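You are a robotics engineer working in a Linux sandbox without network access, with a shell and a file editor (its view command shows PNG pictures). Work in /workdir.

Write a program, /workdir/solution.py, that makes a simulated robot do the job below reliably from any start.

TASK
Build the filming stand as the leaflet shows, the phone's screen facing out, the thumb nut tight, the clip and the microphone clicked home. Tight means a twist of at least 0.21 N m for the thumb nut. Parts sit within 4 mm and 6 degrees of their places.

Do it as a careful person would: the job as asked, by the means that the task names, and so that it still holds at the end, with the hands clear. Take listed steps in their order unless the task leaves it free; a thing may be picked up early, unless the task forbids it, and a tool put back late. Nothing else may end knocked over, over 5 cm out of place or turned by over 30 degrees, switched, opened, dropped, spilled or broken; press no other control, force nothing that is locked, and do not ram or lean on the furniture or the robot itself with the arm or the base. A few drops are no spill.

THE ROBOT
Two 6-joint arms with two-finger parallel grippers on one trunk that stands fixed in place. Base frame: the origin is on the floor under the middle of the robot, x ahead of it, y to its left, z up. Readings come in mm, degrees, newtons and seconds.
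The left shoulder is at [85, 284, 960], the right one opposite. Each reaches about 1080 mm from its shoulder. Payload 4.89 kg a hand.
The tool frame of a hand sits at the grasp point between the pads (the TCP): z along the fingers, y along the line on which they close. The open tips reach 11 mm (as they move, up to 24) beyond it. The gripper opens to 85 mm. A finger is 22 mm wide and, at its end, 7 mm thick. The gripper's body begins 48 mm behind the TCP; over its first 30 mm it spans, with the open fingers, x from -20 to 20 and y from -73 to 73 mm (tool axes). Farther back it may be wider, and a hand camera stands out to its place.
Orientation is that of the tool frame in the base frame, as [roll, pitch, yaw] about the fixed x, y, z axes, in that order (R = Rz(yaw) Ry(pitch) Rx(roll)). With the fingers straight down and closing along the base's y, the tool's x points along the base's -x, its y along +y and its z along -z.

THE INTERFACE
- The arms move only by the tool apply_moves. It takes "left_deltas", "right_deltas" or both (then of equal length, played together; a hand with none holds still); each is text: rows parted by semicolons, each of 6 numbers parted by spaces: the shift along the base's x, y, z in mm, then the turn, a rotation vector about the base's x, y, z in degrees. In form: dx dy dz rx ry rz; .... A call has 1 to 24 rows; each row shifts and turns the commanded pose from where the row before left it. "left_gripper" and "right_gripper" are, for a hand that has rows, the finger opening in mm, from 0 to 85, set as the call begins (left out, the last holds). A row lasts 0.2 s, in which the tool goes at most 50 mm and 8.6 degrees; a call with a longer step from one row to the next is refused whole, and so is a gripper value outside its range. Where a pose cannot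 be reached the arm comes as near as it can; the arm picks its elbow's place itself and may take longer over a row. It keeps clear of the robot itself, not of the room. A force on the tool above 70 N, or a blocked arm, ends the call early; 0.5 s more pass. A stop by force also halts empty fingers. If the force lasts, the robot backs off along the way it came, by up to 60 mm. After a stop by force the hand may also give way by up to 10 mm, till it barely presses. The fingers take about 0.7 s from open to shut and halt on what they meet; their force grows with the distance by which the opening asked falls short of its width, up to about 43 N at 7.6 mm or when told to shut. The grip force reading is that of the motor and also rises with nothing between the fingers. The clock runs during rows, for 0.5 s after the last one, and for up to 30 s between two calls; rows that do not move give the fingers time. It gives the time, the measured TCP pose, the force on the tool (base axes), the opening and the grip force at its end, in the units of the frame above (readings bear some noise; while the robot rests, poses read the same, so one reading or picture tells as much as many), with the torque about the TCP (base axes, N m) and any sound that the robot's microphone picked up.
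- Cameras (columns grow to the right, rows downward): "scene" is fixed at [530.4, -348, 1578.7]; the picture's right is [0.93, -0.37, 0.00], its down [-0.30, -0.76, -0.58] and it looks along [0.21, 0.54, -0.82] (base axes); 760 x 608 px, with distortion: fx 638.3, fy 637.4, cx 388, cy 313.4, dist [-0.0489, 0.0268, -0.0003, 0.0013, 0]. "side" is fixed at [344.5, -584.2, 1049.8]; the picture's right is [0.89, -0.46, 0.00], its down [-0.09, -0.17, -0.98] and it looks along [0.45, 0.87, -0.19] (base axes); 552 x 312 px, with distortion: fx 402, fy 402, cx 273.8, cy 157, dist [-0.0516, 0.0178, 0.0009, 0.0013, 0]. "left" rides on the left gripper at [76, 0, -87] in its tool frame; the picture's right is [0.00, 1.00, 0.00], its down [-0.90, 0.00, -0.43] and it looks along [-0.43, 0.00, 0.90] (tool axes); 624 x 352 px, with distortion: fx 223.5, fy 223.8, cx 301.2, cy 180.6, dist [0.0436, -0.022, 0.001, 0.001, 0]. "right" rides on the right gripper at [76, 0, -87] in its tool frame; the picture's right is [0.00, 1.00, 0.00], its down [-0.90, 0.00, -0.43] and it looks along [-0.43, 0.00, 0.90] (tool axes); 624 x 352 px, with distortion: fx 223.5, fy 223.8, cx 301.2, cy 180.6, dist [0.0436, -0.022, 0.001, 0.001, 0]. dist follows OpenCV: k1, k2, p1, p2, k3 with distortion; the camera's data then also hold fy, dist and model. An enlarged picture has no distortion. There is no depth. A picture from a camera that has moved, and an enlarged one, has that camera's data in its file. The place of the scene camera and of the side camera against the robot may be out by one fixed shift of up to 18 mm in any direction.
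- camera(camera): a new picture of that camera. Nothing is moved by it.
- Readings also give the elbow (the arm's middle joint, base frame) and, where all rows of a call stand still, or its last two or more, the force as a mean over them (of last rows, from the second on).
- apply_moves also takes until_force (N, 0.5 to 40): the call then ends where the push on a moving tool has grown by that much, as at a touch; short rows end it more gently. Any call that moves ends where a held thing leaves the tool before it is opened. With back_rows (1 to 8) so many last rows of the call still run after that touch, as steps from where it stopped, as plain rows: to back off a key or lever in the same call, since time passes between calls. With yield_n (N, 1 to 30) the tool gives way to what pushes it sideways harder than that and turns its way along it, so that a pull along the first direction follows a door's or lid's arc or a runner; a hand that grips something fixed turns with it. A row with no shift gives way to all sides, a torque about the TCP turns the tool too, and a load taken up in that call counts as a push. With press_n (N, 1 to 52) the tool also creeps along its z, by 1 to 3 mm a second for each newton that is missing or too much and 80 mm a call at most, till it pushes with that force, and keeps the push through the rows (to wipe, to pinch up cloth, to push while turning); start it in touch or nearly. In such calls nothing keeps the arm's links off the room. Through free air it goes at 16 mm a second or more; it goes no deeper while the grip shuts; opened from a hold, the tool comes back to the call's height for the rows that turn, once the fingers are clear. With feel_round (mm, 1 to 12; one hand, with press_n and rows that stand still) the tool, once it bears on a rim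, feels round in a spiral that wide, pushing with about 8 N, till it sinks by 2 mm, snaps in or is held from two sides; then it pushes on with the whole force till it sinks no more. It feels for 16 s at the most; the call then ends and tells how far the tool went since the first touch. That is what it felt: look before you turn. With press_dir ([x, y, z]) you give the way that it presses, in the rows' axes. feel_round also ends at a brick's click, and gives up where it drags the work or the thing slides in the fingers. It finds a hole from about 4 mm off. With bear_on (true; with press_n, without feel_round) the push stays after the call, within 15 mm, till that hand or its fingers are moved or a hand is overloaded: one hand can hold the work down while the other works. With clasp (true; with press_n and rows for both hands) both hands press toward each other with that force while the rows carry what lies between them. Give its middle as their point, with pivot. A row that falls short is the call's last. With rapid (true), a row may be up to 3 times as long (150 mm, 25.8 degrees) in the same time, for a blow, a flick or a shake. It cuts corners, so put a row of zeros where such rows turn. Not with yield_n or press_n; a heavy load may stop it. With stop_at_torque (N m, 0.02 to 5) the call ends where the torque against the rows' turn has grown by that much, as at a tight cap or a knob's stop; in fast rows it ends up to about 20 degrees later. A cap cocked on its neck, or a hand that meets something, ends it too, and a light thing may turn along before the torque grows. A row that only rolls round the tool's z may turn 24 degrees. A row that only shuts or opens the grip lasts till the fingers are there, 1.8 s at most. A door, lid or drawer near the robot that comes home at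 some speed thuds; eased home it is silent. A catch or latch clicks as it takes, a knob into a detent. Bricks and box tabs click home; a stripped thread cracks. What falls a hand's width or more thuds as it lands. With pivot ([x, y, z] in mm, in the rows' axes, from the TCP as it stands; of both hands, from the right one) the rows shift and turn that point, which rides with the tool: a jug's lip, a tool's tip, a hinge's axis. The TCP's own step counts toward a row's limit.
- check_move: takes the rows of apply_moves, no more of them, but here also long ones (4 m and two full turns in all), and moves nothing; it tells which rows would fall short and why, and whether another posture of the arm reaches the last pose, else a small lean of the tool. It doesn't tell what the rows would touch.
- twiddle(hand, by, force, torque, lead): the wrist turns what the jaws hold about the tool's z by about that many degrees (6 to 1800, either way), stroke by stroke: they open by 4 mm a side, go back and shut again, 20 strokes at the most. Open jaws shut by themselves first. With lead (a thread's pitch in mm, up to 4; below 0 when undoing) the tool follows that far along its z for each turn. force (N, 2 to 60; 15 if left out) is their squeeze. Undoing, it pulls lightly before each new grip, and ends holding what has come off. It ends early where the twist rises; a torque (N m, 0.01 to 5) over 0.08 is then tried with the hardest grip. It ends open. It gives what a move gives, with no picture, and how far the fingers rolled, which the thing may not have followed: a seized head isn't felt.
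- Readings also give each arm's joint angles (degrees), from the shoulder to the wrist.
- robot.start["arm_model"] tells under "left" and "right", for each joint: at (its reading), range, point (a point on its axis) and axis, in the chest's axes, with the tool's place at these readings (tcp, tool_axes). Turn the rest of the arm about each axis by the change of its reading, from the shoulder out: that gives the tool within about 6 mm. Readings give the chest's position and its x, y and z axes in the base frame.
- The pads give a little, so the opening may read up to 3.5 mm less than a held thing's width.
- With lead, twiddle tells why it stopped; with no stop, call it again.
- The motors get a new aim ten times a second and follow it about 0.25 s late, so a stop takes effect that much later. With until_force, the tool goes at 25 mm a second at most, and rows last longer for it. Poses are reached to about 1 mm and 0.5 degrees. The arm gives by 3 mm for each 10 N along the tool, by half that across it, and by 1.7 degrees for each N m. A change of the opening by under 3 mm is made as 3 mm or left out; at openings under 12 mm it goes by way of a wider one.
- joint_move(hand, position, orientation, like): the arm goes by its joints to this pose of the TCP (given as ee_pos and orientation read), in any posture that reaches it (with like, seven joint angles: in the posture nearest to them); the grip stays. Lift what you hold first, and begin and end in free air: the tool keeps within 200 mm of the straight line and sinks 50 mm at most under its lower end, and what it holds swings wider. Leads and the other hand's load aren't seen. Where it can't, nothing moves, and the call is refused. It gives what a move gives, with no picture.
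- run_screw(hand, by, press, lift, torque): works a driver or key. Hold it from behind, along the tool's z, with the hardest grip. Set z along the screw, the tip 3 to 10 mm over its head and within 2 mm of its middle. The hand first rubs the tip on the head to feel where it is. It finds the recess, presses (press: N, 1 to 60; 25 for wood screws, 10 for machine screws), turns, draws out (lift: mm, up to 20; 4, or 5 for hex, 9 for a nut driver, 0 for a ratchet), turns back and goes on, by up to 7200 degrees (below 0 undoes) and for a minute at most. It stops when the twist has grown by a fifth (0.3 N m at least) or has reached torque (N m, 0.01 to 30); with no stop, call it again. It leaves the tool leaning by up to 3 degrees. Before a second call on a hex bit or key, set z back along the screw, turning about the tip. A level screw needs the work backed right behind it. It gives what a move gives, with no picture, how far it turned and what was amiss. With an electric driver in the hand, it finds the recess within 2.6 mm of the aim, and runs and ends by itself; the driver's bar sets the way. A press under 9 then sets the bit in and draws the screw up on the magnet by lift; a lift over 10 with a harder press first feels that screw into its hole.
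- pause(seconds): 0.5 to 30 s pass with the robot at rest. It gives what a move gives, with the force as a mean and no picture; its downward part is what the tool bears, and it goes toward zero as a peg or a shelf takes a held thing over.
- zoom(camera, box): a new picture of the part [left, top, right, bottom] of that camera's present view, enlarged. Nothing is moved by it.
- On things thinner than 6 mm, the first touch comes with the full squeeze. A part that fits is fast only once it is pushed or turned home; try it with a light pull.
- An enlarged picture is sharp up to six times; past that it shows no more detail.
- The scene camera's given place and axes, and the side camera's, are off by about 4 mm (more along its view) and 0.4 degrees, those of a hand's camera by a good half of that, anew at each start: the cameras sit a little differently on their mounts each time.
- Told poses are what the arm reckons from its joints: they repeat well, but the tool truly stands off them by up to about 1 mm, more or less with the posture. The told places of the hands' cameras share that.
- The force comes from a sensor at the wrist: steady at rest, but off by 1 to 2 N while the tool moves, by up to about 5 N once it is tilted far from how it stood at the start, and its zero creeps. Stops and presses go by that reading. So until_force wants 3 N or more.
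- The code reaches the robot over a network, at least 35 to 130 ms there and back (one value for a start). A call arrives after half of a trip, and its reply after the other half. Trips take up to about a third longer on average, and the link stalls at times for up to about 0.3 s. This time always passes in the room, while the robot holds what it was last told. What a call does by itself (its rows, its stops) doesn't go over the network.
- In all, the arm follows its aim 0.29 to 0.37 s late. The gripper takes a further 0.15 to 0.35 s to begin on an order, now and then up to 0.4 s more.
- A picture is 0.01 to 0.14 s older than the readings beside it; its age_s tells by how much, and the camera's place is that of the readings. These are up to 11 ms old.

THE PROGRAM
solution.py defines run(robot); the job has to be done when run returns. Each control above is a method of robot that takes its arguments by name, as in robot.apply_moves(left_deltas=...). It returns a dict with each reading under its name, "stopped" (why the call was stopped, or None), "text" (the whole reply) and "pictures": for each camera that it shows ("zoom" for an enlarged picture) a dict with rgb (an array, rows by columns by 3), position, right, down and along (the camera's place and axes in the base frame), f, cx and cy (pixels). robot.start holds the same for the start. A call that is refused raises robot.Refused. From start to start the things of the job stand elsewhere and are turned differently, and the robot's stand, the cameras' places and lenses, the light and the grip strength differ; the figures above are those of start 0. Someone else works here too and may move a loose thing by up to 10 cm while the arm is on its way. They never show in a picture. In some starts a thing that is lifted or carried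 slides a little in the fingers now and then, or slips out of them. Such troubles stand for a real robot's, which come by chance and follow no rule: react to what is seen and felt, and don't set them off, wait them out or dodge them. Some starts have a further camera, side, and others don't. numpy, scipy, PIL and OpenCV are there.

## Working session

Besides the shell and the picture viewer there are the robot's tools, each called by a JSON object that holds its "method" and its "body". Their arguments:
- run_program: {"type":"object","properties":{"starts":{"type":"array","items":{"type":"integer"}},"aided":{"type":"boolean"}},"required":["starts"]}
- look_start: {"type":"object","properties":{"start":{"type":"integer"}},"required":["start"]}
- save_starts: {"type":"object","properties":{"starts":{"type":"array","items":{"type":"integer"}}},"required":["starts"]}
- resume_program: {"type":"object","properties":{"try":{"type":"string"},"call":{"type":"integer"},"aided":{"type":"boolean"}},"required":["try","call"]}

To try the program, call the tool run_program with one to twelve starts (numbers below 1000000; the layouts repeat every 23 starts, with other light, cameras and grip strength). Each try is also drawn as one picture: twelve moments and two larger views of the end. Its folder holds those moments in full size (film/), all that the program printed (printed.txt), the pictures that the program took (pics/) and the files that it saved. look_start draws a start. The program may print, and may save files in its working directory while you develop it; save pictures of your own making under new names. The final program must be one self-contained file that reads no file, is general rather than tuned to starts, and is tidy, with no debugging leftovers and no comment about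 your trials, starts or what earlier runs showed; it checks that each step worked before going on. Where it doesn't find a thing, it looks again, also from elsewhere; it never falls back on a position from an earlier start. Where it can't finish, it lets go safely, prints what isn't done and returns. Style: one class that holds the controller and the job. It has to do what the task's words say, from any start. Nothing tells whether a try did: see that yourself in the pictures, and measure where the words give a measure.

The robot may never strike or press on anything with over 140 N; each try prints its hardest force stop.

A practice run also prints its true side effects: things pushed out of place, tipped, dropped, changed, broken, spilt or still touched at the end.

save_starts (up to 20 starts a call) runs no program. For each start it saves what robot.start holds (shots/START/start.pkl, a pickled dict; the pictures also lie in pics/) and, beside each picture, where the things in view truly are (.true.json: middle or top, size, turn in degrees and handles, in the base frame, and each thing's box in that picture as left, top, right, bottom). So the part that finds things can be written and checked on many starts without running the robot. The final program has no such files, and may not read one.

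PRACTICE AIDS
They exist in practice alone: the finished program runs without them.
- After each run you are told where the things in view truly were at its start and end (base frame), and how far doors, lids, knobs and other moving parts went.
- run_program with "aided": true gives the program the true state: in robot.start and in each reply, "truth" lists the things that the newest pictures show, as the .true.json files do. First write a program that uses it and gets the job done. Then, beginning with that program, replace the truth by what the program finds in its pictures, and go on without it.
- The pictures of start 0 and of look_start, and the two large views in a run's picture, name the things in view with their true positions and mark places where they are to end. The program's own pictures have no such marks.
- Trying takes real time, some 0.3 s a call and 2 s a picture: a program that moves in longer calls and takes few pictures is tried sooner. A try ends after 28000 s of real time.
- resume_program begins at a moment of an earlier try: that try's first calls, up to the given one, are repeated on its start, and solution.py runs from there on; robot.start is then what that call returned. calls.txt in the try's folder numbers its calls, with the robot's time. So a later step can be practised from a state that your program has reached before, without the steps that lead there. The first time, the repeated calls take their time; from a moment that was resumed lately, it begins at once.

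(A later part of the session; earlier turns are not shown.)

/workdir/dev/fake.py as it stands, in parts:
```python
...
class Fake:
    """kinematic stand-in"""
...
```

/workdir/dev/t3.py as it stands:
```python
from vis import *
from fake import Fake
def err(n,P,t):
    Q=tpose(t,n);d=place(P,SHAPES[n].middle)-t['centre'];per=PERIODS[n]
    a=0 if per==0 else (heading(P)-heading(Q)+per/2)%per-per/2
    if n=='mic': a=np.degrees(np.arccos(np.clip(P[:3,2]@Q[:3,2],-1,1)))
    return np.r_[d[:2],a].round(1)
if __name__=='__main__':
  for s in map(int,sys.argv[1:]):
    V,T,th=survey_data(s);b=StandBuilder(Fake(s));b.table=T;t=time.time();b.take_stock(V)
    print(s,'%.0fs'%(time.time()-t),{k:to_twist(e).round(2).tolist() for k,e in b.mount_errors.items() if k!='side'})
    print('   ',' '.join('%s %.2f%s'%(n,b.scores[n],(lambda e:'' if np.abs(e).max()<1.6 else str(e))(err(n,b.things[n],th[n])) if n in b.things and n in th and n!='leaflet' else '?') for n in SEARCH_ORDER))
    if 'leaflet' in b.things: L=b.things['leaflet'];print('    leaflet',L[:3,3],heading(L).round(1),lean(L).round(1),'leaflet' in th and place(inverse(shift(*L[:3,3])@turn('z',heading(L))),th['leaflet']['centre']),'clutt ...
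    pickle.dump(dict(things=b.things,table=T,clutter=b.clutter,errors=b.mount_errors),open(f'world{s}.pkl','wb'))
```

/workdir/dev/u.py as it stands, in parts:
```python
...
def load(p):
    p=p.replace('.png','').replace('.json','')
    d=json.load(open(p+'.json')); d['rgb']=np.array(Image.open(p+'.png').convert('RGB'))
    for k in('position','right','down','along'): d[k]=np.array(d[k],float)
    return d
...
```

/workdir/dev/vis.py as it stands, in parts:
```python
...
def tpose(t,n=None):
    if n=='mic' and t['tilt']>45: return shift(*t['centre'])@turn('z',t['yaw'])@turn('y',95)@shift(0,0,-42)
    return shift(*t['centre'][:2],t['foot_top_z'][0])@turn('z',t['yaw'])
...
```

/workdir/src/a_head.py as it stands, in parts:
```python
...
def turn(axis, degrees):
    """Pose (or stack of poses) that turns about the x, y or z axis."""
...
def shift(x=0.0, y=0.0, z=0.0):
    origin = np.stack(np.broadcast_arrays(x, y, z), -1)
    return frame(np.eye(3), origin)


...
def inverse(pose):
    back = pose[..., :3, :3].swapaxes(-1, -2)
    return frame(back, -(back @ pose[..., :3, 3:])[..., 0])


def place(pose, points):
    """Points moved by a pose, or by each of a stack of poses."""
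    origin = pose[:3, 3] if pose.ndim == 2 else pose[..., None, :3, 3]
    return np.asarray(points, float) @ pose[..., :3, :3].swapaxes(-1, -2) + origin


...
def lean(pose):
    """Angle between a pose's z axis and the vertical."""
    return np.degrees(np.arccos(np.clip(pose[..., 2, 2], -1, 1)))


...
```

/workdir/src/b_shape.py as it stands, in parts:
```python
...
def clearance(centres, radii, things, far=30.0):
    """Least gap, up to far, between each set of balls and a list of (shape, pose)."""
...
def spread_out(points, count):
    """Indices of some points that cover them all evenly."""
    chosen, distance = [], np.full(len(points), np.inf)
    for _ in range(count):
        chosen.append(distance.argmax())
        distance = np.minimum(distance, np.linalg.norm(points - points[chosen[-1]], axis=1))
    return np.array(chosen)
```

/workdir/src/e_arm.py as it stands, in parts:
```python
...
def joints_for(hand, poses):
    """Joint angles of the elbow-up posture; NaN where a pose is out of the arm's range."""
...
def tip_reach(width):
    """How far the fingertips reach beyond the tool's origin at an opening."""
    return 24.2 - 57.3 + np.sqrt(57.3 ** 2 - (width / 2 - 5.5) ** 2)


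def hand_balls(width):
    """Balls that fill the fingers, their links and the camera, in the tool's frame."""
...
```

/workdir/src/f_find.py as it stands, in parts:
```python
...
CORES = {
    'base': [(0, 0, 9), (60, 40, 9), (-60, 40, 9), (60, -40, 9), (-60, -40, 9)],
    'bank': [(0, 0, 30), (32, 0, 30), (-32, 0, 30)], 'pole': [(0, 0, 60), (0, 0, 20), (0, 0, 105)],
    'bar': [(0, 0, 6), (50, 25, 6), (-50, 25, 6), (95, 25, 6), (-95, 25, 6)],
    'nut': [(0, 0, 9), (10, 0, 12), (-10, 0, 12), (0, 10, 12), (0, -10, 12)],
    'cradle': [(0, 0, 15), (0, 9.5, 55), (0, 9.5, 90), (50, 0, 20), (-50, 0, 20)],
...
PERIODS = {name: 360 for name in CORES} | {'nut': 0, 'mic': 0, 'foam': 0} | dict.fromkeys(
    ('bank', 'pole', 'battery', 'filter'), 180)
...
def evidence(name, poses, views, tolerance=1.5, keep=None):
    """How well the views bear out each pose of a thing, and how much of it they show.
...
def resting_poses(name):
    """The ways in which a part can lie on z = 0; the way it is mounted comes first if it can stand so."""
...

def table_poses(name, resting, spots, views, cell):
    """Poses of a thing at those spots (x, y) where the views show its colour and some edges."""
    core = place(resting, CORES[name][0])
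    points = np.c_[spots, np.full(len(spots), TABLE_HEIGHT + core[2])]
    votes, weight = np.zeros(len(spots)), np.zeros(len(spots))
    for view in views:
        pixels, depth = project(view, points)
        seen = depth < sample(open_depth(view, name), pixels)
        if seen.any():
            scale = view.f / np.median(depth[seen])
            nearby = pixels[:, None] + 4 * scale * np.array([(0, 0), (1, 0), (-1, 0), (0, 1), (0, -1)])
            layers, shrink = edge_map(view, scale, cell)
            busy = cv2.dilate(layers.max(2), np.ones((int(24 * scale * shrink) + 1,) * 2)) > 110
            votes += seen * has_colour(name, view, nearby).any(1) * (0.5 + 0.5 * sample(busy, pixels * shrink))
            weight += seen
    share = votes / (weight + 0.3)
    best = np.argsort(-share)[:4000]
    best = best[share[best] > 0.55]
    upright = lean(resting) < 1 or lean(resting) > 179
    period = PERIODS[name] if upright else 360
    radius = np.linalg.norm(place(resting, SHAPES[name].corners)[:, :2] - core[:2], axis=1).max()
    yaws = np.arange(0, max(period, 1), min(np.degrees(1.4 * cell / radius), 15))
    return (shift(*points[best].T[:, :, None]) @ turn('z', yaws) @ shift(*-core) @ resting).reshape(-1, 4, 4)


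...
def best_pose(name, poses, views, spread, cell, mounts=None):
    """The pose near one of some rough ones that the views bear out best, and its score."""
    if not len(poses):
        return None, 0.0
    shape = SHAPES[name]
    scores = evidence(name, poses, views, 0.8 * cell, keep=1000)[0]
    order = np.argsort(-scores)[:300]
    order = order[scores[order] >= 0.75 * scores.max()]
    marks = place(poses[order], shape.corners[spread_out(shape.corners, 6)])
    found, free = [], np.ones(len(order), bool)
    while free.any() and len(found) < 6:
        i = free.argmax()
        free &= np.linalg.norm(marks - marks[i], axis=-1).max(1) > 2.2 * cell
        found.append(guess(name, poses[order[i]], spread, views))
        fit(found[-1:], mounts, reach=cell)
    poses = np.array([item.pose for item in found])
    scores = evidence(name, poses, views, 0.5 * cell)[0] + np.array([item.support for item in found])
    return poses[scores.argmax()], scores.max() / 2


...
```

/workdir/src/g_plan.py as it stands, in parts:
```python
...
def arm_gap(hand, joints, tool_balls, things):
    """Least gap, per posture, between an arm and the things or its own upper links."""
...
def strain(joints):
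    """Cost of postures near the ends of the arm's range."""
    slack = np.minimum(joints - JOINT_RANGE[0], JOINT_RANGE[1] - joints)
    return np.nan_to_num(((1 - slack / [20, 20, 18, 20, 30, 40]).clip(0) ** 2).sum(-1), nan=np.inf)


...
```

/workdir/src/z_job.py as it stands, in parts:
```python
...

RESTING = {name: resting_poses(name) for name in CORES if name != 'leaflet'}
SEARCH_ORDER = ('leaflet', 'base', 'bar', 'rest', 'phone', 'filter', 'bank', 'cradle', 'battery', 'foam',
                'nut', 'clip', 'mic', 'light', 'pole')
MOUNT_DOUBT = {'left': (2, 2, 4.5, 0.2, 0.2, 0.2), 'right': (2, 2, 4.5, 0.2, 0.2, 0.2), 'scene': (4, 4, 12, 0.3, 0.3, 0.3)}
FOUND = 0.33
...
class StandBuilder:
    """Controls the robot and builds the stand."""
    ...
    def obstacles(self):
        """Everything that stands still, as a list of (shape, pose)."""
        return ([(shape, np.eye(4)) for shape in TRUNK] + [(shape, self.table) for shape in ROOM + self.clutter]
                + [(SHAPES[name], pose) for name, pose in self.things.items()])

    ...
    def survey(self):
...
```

View /workdir/dev/v.png

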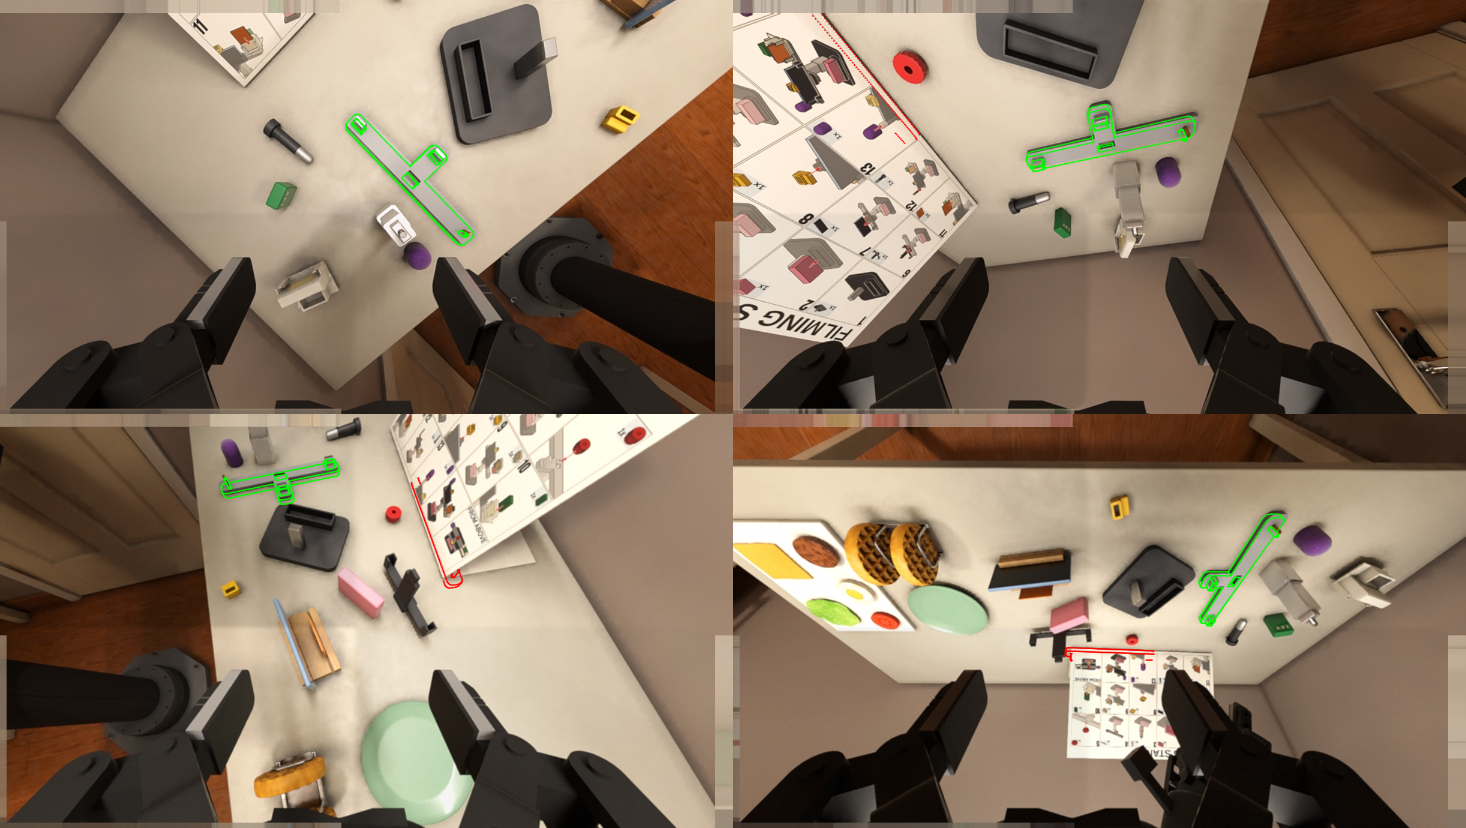

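```bash
cd /workdir && python - <<'EOF'
p='src/f_find.py'; s=open(p).read()
s=s.replace("""    scores = evidence(name, poses, views, 0.5 * cell)[0] + np.array([item.support for item in found])
""","""    scores, shown = evidence(name, poses, views, 0.5 * cell)
    scores += np.array([item.support for item in found]) * shown / (shown + 0.2)
""")
open(p,'w').write(s)
EOF
cat > src/h_grip.py <<'EOF'


# ---------------------------------------------------------------- choosing grips

# The leaflet's steps: what each part goes on, its place there and how deep the two engage.
SEATS = {
    'bank': ('base', shift(0, -36, 16), 17.5), 'pole': ('base', shift(0, 30, 16), 55),
    'bar': ('pole', shift(0, -24.6, 119.9), 24), 'nut': ('bar', shift(0, 24.6, 11.9), 13),
    'cradle': ('bar', shift(0, -23.4, 11.9), 16), 'phone': ('cradle', shift(0, 0, 23.4), 24),
    'clip': ('cradle', shift(0, 4, 94.5), 14), 'light': ('bar', shift(114, 25.2, 11.9), 16),
    'battery': ('light', shift(0, 14.1, 21.1), 23), 'filter': ('light', shift(0, -20.1, 21.1), 52),
    'mic': ('bar', shift(-114, 24.6, 11.9), 22), 'foam': ('mic', shift(0, 0, 54), 30)}
# How far over its place a part leaves the fingers: the nut rests on its thread, the filter slides home.
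LET_GO = dict.fromkeys(SEATS, 0.0) | {'nut': 7.4, 'filter': 7.0}
# Where parts are gripped: point, closing axis, width, how far the fingertips go past the point, cost.
GRIP_SITES = {
    'base': [((0, 30, 52), 'y', 14.7, 14, 0)],
    'bank': [((0, 0, 44), 'y', 21.7, 12, 0), ((22, 0, 44), 'y', 21.7, 12, 0.3), ((-22, 0, 44), 'y', 21.7, 12, 0.3),
             ((0, 0, 30), 'z', 60, 9, 1)],
    'pole': [((0, 0, 100), 'y', 24, 10, 0), ((0, 0, 100), 'x', 31.9, 10, 0.1)],
    'bar': [((0, -5, 6), 'x', 32, 4.5, 0), ((32, 24.6, 6), 'y', 29.7, 4.5, 0.5), ((-32, 24.6, 6), 'y', 29.7, 4.5, 0.5)],
    'nut': [((0, 0, 11), 'y', 31.7, 6, 0)],
    'cradle': [((0, 9.5, 80), 'y', 7.7, 10, 0), ((0, 9.5, 70), 'x', 31.5, 3, 0.6)],
    'phone': [((31, 0, 54), 'y', 7.4, 12, 0), ((-31, 0, 54), 'y', 7.4, 12, 0), ((0, 0, 35.3), 'z', 70.7, 2.5, 1)],
    'clip': [((0, 3, 8), 'x', 27.8, 5.5, 0), ((0, 0, 7), 'y', 26.9, 5, 0.3)],
    'light': [((0, -8.55, 60), 'y', 18.4, 10, 0), ((0, -0.7, 9), 'x', 50, 6, 1), ((0, -7, 58), 'x', 71.7, 0, 1)],
    'battery': [((0, 3, 44), 'x', 38, 11, 0), ((0, 0, 40), 'x', 38, 8, 0.2), ((0, 0, 40), 'y', 19.6, 10, 0.2)],
    'filter': [((0, 0, 55), 'y', 2.7, 8, 0), ((0, 0, 42), 'x', 64.2, 0.5, 1)],
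    'mic': [((0, 0, 42), 'y', 18, 9, 0)],
    'foam': [((0, 0, 20), 'y', 36, 8, 0)]}
JAW_AXES = {'x': turn('z', 90), 'y': np.eye(4), 'z': turn('x', 90)}
MOST_LEAN = 63.0


def opening_for(width):
    return min(width + 16, 85.0)


def grips_for(name):
    """All tool poses, in a part's frame, in which the open hand fits round it."""
    shape, rows = SHAPES[name], []
    for point, axis, width, depth, cost in GRIP_SITES[name]:
        balls = hand_balls(opening_for(width))
        for angle, flip in product(range(-180, 180, 15), (0, 180)):
            slant = np.radians(abs((angle + 45) % 90 - 45))
            past = (depth - 11 * np.sin(slant)) / np.cos(slant)
            pose = (shift(*point) @ JAW_AXES[axis] @ turn('y', angle) @ DOWN @ turn('z', flip)
                    @ shift(z=past - tip_reach(width)))
            corners = place(inverse(pose), shape.corners)
            back = np.clip(tip_reach(width) - corners[:, 2].min(), 20, 55) + 25
            approach = pose @ shift(z=-np.linspace(0, back, 8))
            if clearance(place(approach, balls[:, :3]), balls[:, 3], [(shape, np.eye(4))]).min() > 1.5:
                rows.append((pose, width, back, cost + 0.3 * np.sin(slant)))
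    return SimpleNamespace(**dict(zip(('pose', 'width', 'back', 'cost'), map(np.array, zip(*rows)))))


def twins(name):
    """The turns about its own axis that leave a part as it is."""
    return turn('z', np.arange(0, 360, PERIODS[name] or 15))


def part_balls(name):
    """Balls along the edges of a part."""
    points = SHAPES[name].point
    return np.c_[points[spread_out(points, 40)], np.full(40, 3.0)]


GRIPS = {name: grips_for(name) for name in GRIP_SITES}
PART_BALLS = {name: part_balls(name) for name in GRIP_SITES}


def key_poses(tools, back, rise):
    """The grip's pose twice, then poses on the way back and on the way up; even ones are gripping."""
    return np.stack([tools, tools, shift(z=rise / 2) @ tools, tools @ shift(z=-back / 2),
                     shift(z=rise) @ tools, tools @ shift(z=-back)], -3)


def grip_costs(name, pose, rise, things=None, most_lean=MOST_LEAN):
    """Per hand and grip, the least cost of handling a part at a pose, and the twin that has it.

    Without things, only the arm's range and the table top are regarded.
    """
    grips = GRIPS[name]
    tools = pose @ twins(name)[:, None] @ grips.pose
    leaning, sloping = 180 - lean(tools), np.abs(tools[..., 2, 1])
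    twin, index = np.nonzero((leaning < most_lean) & (sloping < 0.3))
    tools = tools[twin, index]
    basic = grips.cost[index] + 0.6 * (leaning[twin, index] / 45) ** 2 + 3 * sloping[twin, index]
    poses = key_poses(tools, grips.back[index], rise)
    costs = np.full((2, len(twins(name)), len(grips.pose)), np.inf)
    for h, hand in enumerate(HANDS):
        joints = joints_for(hand, poses if things else poses[:, 3:])
        total = basic + 1.5 * strain(joints).max(1)
        for width in np.unique(grips.width) if things else ():
            some = np.isfinite(total) & (grips.width[index] == width)
            gaps = np.minimum(arm_gap(hand, joints[some, ::2], hand_balls(width), things),
                              arm_gap(hand, joints[some, 1::2], hand_balls(opening_for(width)), things)).min(1)
            total[some] += np.where(gaps > 1, 2 * np.exp((1 - gaps) / 3), np.inf)
        costs[h, twin, index] = total
    return costs.min(1), costs.argmin(1)


def seat_costs(name, seat, things=None):
    """Like grip_costs, at the place where a part goes; the nut has to be turned from straight above."""
    return grip_costs(name, seat @ shift(z=LET_GO[name]), SEATS[name][2] + 20 - LET_GO[name], things,
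                      5 if name == 'nut' else MOST_LEAN)


def free_spots(name, table, things, count=120):
    """Poses in which a part can be put down on the table with room round it."""
    chance, spots = np.random.default_rng(0), []
    for resting in RESTING[name]:
        middle = place(resting, SHAPES[name].middle) * [1, 1, 0]
        x, y, yaw = chance.uniform((-600, -320, 0), (400, 100, 360), (12 * count, 3)).T
        poses = table @ shift(x, y) @ turn('z', yaw) @ shift(*-middle) @ resting
        points = place(poses, PART_BALLS[name][:, :3])
        inside = (np.abs(place(inverse(table), points.reshape(-1, 3))[:, :2]) < SHAPES['table'].half[:2] - 35)
        roomy = clearance(points + [0, 0, 1], 0.0, things, 40.0) > 30
        spots += list(poses[inside.reshape(len(poses), -1).all(1) & roomy][:count])
    return spots


def cheapest_route(costs, goals):
    """The states to pass from state 0 to a goal, with the hand and grip of each move, and the cost.

    costs: per state, hand and grip; goals: per state, the cost of ending there.
    """
    flat, values, moves = costs.reshape(len(costs), -1), [goals], []
    for _ in range(3):
        arriving = flat + values[-1][:, None]
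        leaving = flat + arriving.min(0) + 2.5
        moves.append((leaving.argmin(1), arriving.argmin(0)))
        values.append(np.minimum(leaving.min(1), goals))
    route, state = [], 0
    for (grip, target), value in zip(moves[::-1], values[::-1]):
        if value[state] < goals[state]:
            route.append((target[grip[state]], *np.unravel_index(grip[state], costs.shape[1:])))
            state = route[-1][0]
    return route, values[-1][0]
EOF
cat > dev/t7.py <<'EOF'
from t3 import *
def world(s):
    V,T,th=None,None,pickle.load(open(sorted(glob.glob(f'/workdir/runs/*_start{s}/survey.pkl'))[-1],'rb'))['truth']
    b=StandBuilder(Fake(s));w=pickle.load(open(f'world{s}.pkl','rb'));b.table=w['table'];b.things=w['things'];b.clutter=w['clutter']
    for n in('bar','phone'):
        if n=='bar' or abs(err(n,b.things[n],th[n])[2])>90: b.things[n]=tpose(th[n])
    return b,th
if __name__=='__main__':
  print({n:len(g.pose) for n,g in GRIPS.items()},{n:len(r) for n,r in RESTING.items()})
  for s in map(int,sys.argv[1:]):
    b,th=world(s);o=[];t=time.time()
    for n,(p,seat,d) in SEATS.items():
        P=b.things.pop(n);Q=b.things[p]@seat;W=b.obstacles()
        c0=grip_costs(n,P,45,W)[0];c1=seat_costs(n,Q,W)[0];c=c0+c1
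        k=np.unravel_index(c.argmin(),c.shape)
        o.append('%s %s%.1f'%(n,'LR'[k[0]],c.min())+('' if c.min()<4 else '(%.1f %.1f|%.1f %.1f)'%(*c0.min(1),*c1.min(1))))
        b.things[n]=Q
    print(s,'%.0fs'%(time.time()-t),'; '.join(o),flush=True)
EOF
cd dev; sed -i 's/^RESTING = .*$//' ../src/z_job.py; python - <<'EOF'
p='/workdir/src/f_find.py'; s=open(p).read()
s=s.replace("def table_poses(","RESTING = {name: resting_poses(name) for name in CORES if name != 'leaflet'}\n\n\ndef table_poses(")
open(p,'w').write(s)
EOF
OMP_NUM_THREADS=1 python t7.py 0 1 2 3 4 5 6 7 8 9 10 11
```

```text
{'base': 26, 'bank': 172, 'pole': 76, 'bar': 75, 'nut': 48, 'cradle': 66, 'phone': 96, 'clip': 96, 'light': 84, 'battery': 144, 'filter': 96, 'mic': 48, 'foam': 48} {'base': 7, 'bank': 4, 'pole': 5, 'bar': 8, 'nut': 4, 'cradle': 7, 'phone': 2, 'clip': 6, 'light': 8, 'battery': 4, 'filter': 1, 'mic': 3, 'foam': 4, 'rest': 6}
0 1s bank L0.0; pole L0.3; bar L1.7; nut Linf(0.9 inf|0.0 0.0); cradle L0.3; phone Linf(inf 0.2|1.1 1.3); clip L2.4; light L0.0; battery L2.0; filter R2.6; mic Linf(1.2 inf|0.0 0.0); foam R0.4
1 1s bank L0.5; pole L0.0; bar L1.7; nut Linf(0.8 inf|0.0 inf); cradle R1.8; phone L2.3; clip L2.0; light L0.4; battery L0.5; filter R1.9; mic L3.3; foam L1.0
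2 1s bank R1.1; pole R0.0; bar R1.7; nut Linf(inf 0.8|inf 0.0); cradle R0.0; phone R1.3; clip R2.0; light R0.0; battery R0.5; filter R1.7; mic Linf(inf 0.9|inf 0.0); foam R0.2
3 1s bank R0.3; pole L0.8; bar L1.7; nut Linf(inf inf|0.0 1.0); cradle Linf(3.7 3.5|0.7 0.2); phone Linf(inf 0.1|inf 1.2); clip L2.1; light L0.0; battery Linf(1.1 inf|0.5 1.4); filter R3.0; mic L2.8; foam L1.0
4 1s bank L0.1; pole L0.3; bar L1.7; nut Linf(inf 0.8|0.0 inf); cradle Linf(inf 0.6|0.0 0.2); phone L1.4; clip L2.0; light Linf(1.1 inf|0.2 inf); battery L1.1; filter R4.3(inf 0.1|1.4 3.2); mic L2.7; foam L0.3
5 1s bank L0.0; pole L0.3; bar L1.7; nut Linf(inf inf|inf inf); cradle Linf(inf 0.4|0.1 0.6); phone L1.3; clip L2.6; light Linf(0.1 inf|1.4 0.4); battery R2.0; filter R2.1; mic L2.6; foam L0.4
6 1s bank L0.0; pole L0.3; bar L1.7; nut L0.7; cradle R2.0; phone L2.3; clip R4.0; light L0.1; battery L3.0; filter R2.9; mic Linf(inf inf|0.2 0.0); foam R0.2
7 1s bank R0.3; pole R0.0; bar R1.7; nut R0.9; cradle R0.0; phone R1.3; clip R2.0; light R0.0; battery R0.5; filter R1.7; mic R2.8; foam R0.2
8 1s bank L0.3; pole L1.9; bar L1.9; nut Linf(0.6 0.6|inf inf); cradle Linf(inf 0.4|0.5 1.4); phone L1.9; clip L2.0; light Linf(0.0 2.2|inf 1.3); battery Linf(inf inf|inf inf); filter R3.6; mic Linf(1.1 inf|0.2 inf); foam L0.4
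9 1s bank R0.2; pole R0.8; bar R1.7; nut R0.6; cradle R0.0; phone R1.3; clip R2.4; light R0.8; battery R0.5; filter R1.8; mic Linf(inf 2.0|0.9 0.0); foam R0.5
10 1s bank R0.7; pole R0.0; bar R1.7; nut R0.8; cradle R0.0; phone R1.3; clip R2.0; light R0.2; battery R0.5; filter R1.6; mic Linf(inf 1.2|inf 0.0); foam R0.2
11 1s bank Linf(inf inf|0.0 0.2); pole L0.8; bar L1.7; nut Linf(inf inf|inf inf); cradle R1.8; phone L1.4; clip R5.0(1.0 3.2|1.0 1.1); light Linf(0.0 inf|inf 0.4); battery Linf(0.0 inf|inf 1.6); filter R2.1; mic Linf(0.9 inf|0.2 inf); foam L0.4
```

```bash
cd /workdir/dev; sed -i 's/^MOST_LEAN = 63.0/MOST_LEAN = 92.0/' ../src/h_grip.py; cat > t8.py <<'EOF'
from t7 import *
def why(b,n,P,rise,vertical=False):
    names=['trunk']*len(TRUNK)+['table','wall','side','door']+['clutter']*len(b.clutter)+list(b.things);W=b.obstacles()
    g=GRIPS[n];tools=(P@twins(n)[:,None]@g.pose);L=180-lean(tools);tw,ix=np.nonzero((L<(5 if vertical else 65))&(np.abs(tools[...,2,1])<.3))
    for h in HANDS:
        J=joints_for(h,key_poses(tools[tw,ix],g.back[ix],rise));ok=~np.isnan(J).any((1,2));out={}
        for j,i in zip(J[ok],ix[ok]):
            gs=[min(arm_gap(h,j[::2],hand_balls(g.width[i]),[w]).min(),arm_gap(h,j[1::2],hand_balls(opening_for(g.width[i])),[w]).min()) for w in W]
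            k=names[np.argmin(gs)];out.setdefault(k,[]).append(min(gs))
        print('   ',h,'ik',ok.sum(),'/',len(ok),{k:(len(v),round(max(v),1)) for k,v in out.items()})
for s,want in ((2,'nut'),(3,'nut'),(5,'nut'),(8,'battery'),(11,'bank'),(0,'phone'),(4,'cradle'),(5,'light'),(6,'mic')):
    b,th=world(s)
    for n,(p,seat,d) in SEATS.items():
        P=b.things.pop(n);Q=b.things[p]@seat
        if n==want:
            print(s,n,P[:3,3].round(),Q[:3,3].round());why(b,n,P,45,n=='nut');why(b,n,Q@shift(z=LET_GO[n]),d+20-LET_GO[n],n=='nut');break
        b.things[n]=Q
EOF
OMP_NUM_THREADS=1 python t8.py
```

```text
2 nut [ 309. -603.  740.] [ 630. -599.  888.]
    left ik 0 / 48 {}
    right ik 0 / 48 {}
    left ik 0 / 48 {}
    right ik 44 / 48 {'bar': (44, np.float64(12.4))}
3 nut [1016.  -89.  740.] [799.  54. 888.]
    left ik 0 / 48 {}
    right ik 0 / 48 {}
    left ik 44 / 48 {'bar': (44, np.float64(12.4))}
    right ik 46 / 48 {'bar': (46, np.float64(12.4))}
5 nut [964.  54. 740.] [878.  73. 888.]
    left ik 0 / 48 {}
    right ik 0 / 48 {}
    left ik 0 / 48 {}
    right ik 0 / 48 {}
8 battery [1074.  487.  740.] [944.  -7. 909.]
    left ik 6 / 108 {'foam': (2, np.float64(-9.6)), 'door': (2, np.float64(-3.5)), 'side': (2, np.float64(-10.2))}
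    right ik 0 / 108 {}
    left ik 20 / 108 {'light': (20, np.float64(-0.9))}
    right ik 28 / 108 {'light': (28, np.float64(-0.9))}
11 bank [1011.  110.  740.] [829.  67. 756.]
    left ik 0 / 108 {}
    right ik 0 / 108 {}
    left ik 72 / 108 {'bar': (4, np.float64(10.9)), 'base': (68, np.float64(15.9))}
    right ik 52 / 108 {'base': (28, np.float64(15.7)), 'clutter': (24, np.float64(13.5))}
0 phone [ 800. -158.  746.] [797.  82. 911.]
    left ik 12 / 32 {'cradle': (4, np.float64(-23.7)), 'bar': (8, np.float64(-6.1))}
    right ik 30 / 32 {'bar': (10, np.float64(-0.8)), 'filter': (11, np.float64(8.8)), 'clutter': (9, np.float64(4.5))}
    left ik 20 / 32 {'cradle': (20, np.float64(4.6))}
    right ik 12 / 32 {'cradle': (12, np.float64(4.6))}
4 cradle [ 903. -201.  741.] [806.  94. 888.]
    left ik 0 / 36 {}
    right ik 17 / 36 {'clutter': (15, np.float64(16.0)), 'trunk': (2, np.float64(30.0))}
    left ik 20 / 36 {'trunk': (20, np.float64(30.0))}
    right ik 13 / 36 {'trunk': (13, np.float64(30.0))}
5 light [697. 471. 740.] [884. -41. 888.]
    left ik 34 / 36 {'door': (16, np.float64(20.6)), 'trunk': (9, np.float64(30.0)), 'table': (1, np.float64(23.8)), 'side': (8, np.float64(-54.0))}
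    right ik 1 / 36 {'trunk': (1, np.float64(0.7))}
    left ik 12 / 36 {'clip': (3, np.float64(0.5)), 'phone': (9, np.float64(4.7))}
    right ik 13 / 36 {'trunk': (6, np.float64(30.0)), 'phone': (7, np.float64(7.9))}
6 mic [958. 487. 755.] [799. -63. 888.]
    left ik 32 / 100 {'side': (16, np.float64(-20.2)), 'door': (6, np.float64(-2.3)), 'table': (10, np.float64(-0.8))}
    right ik 0 / 100 {}
    left ik 168 / 432 {'phone': (30, np.float64(13.7)), 'clip': (48, np.float64(13.1)), 'bar': (62, np.float64(15.8)), 'trunk': (28, np.float64(15.6))}
    right ik 244 / 432 {'bar': (192, np.float64(15.8)), 'phone': (38, np.float64(13.7)), 'clip': (14, np.float64(13.1))}
```

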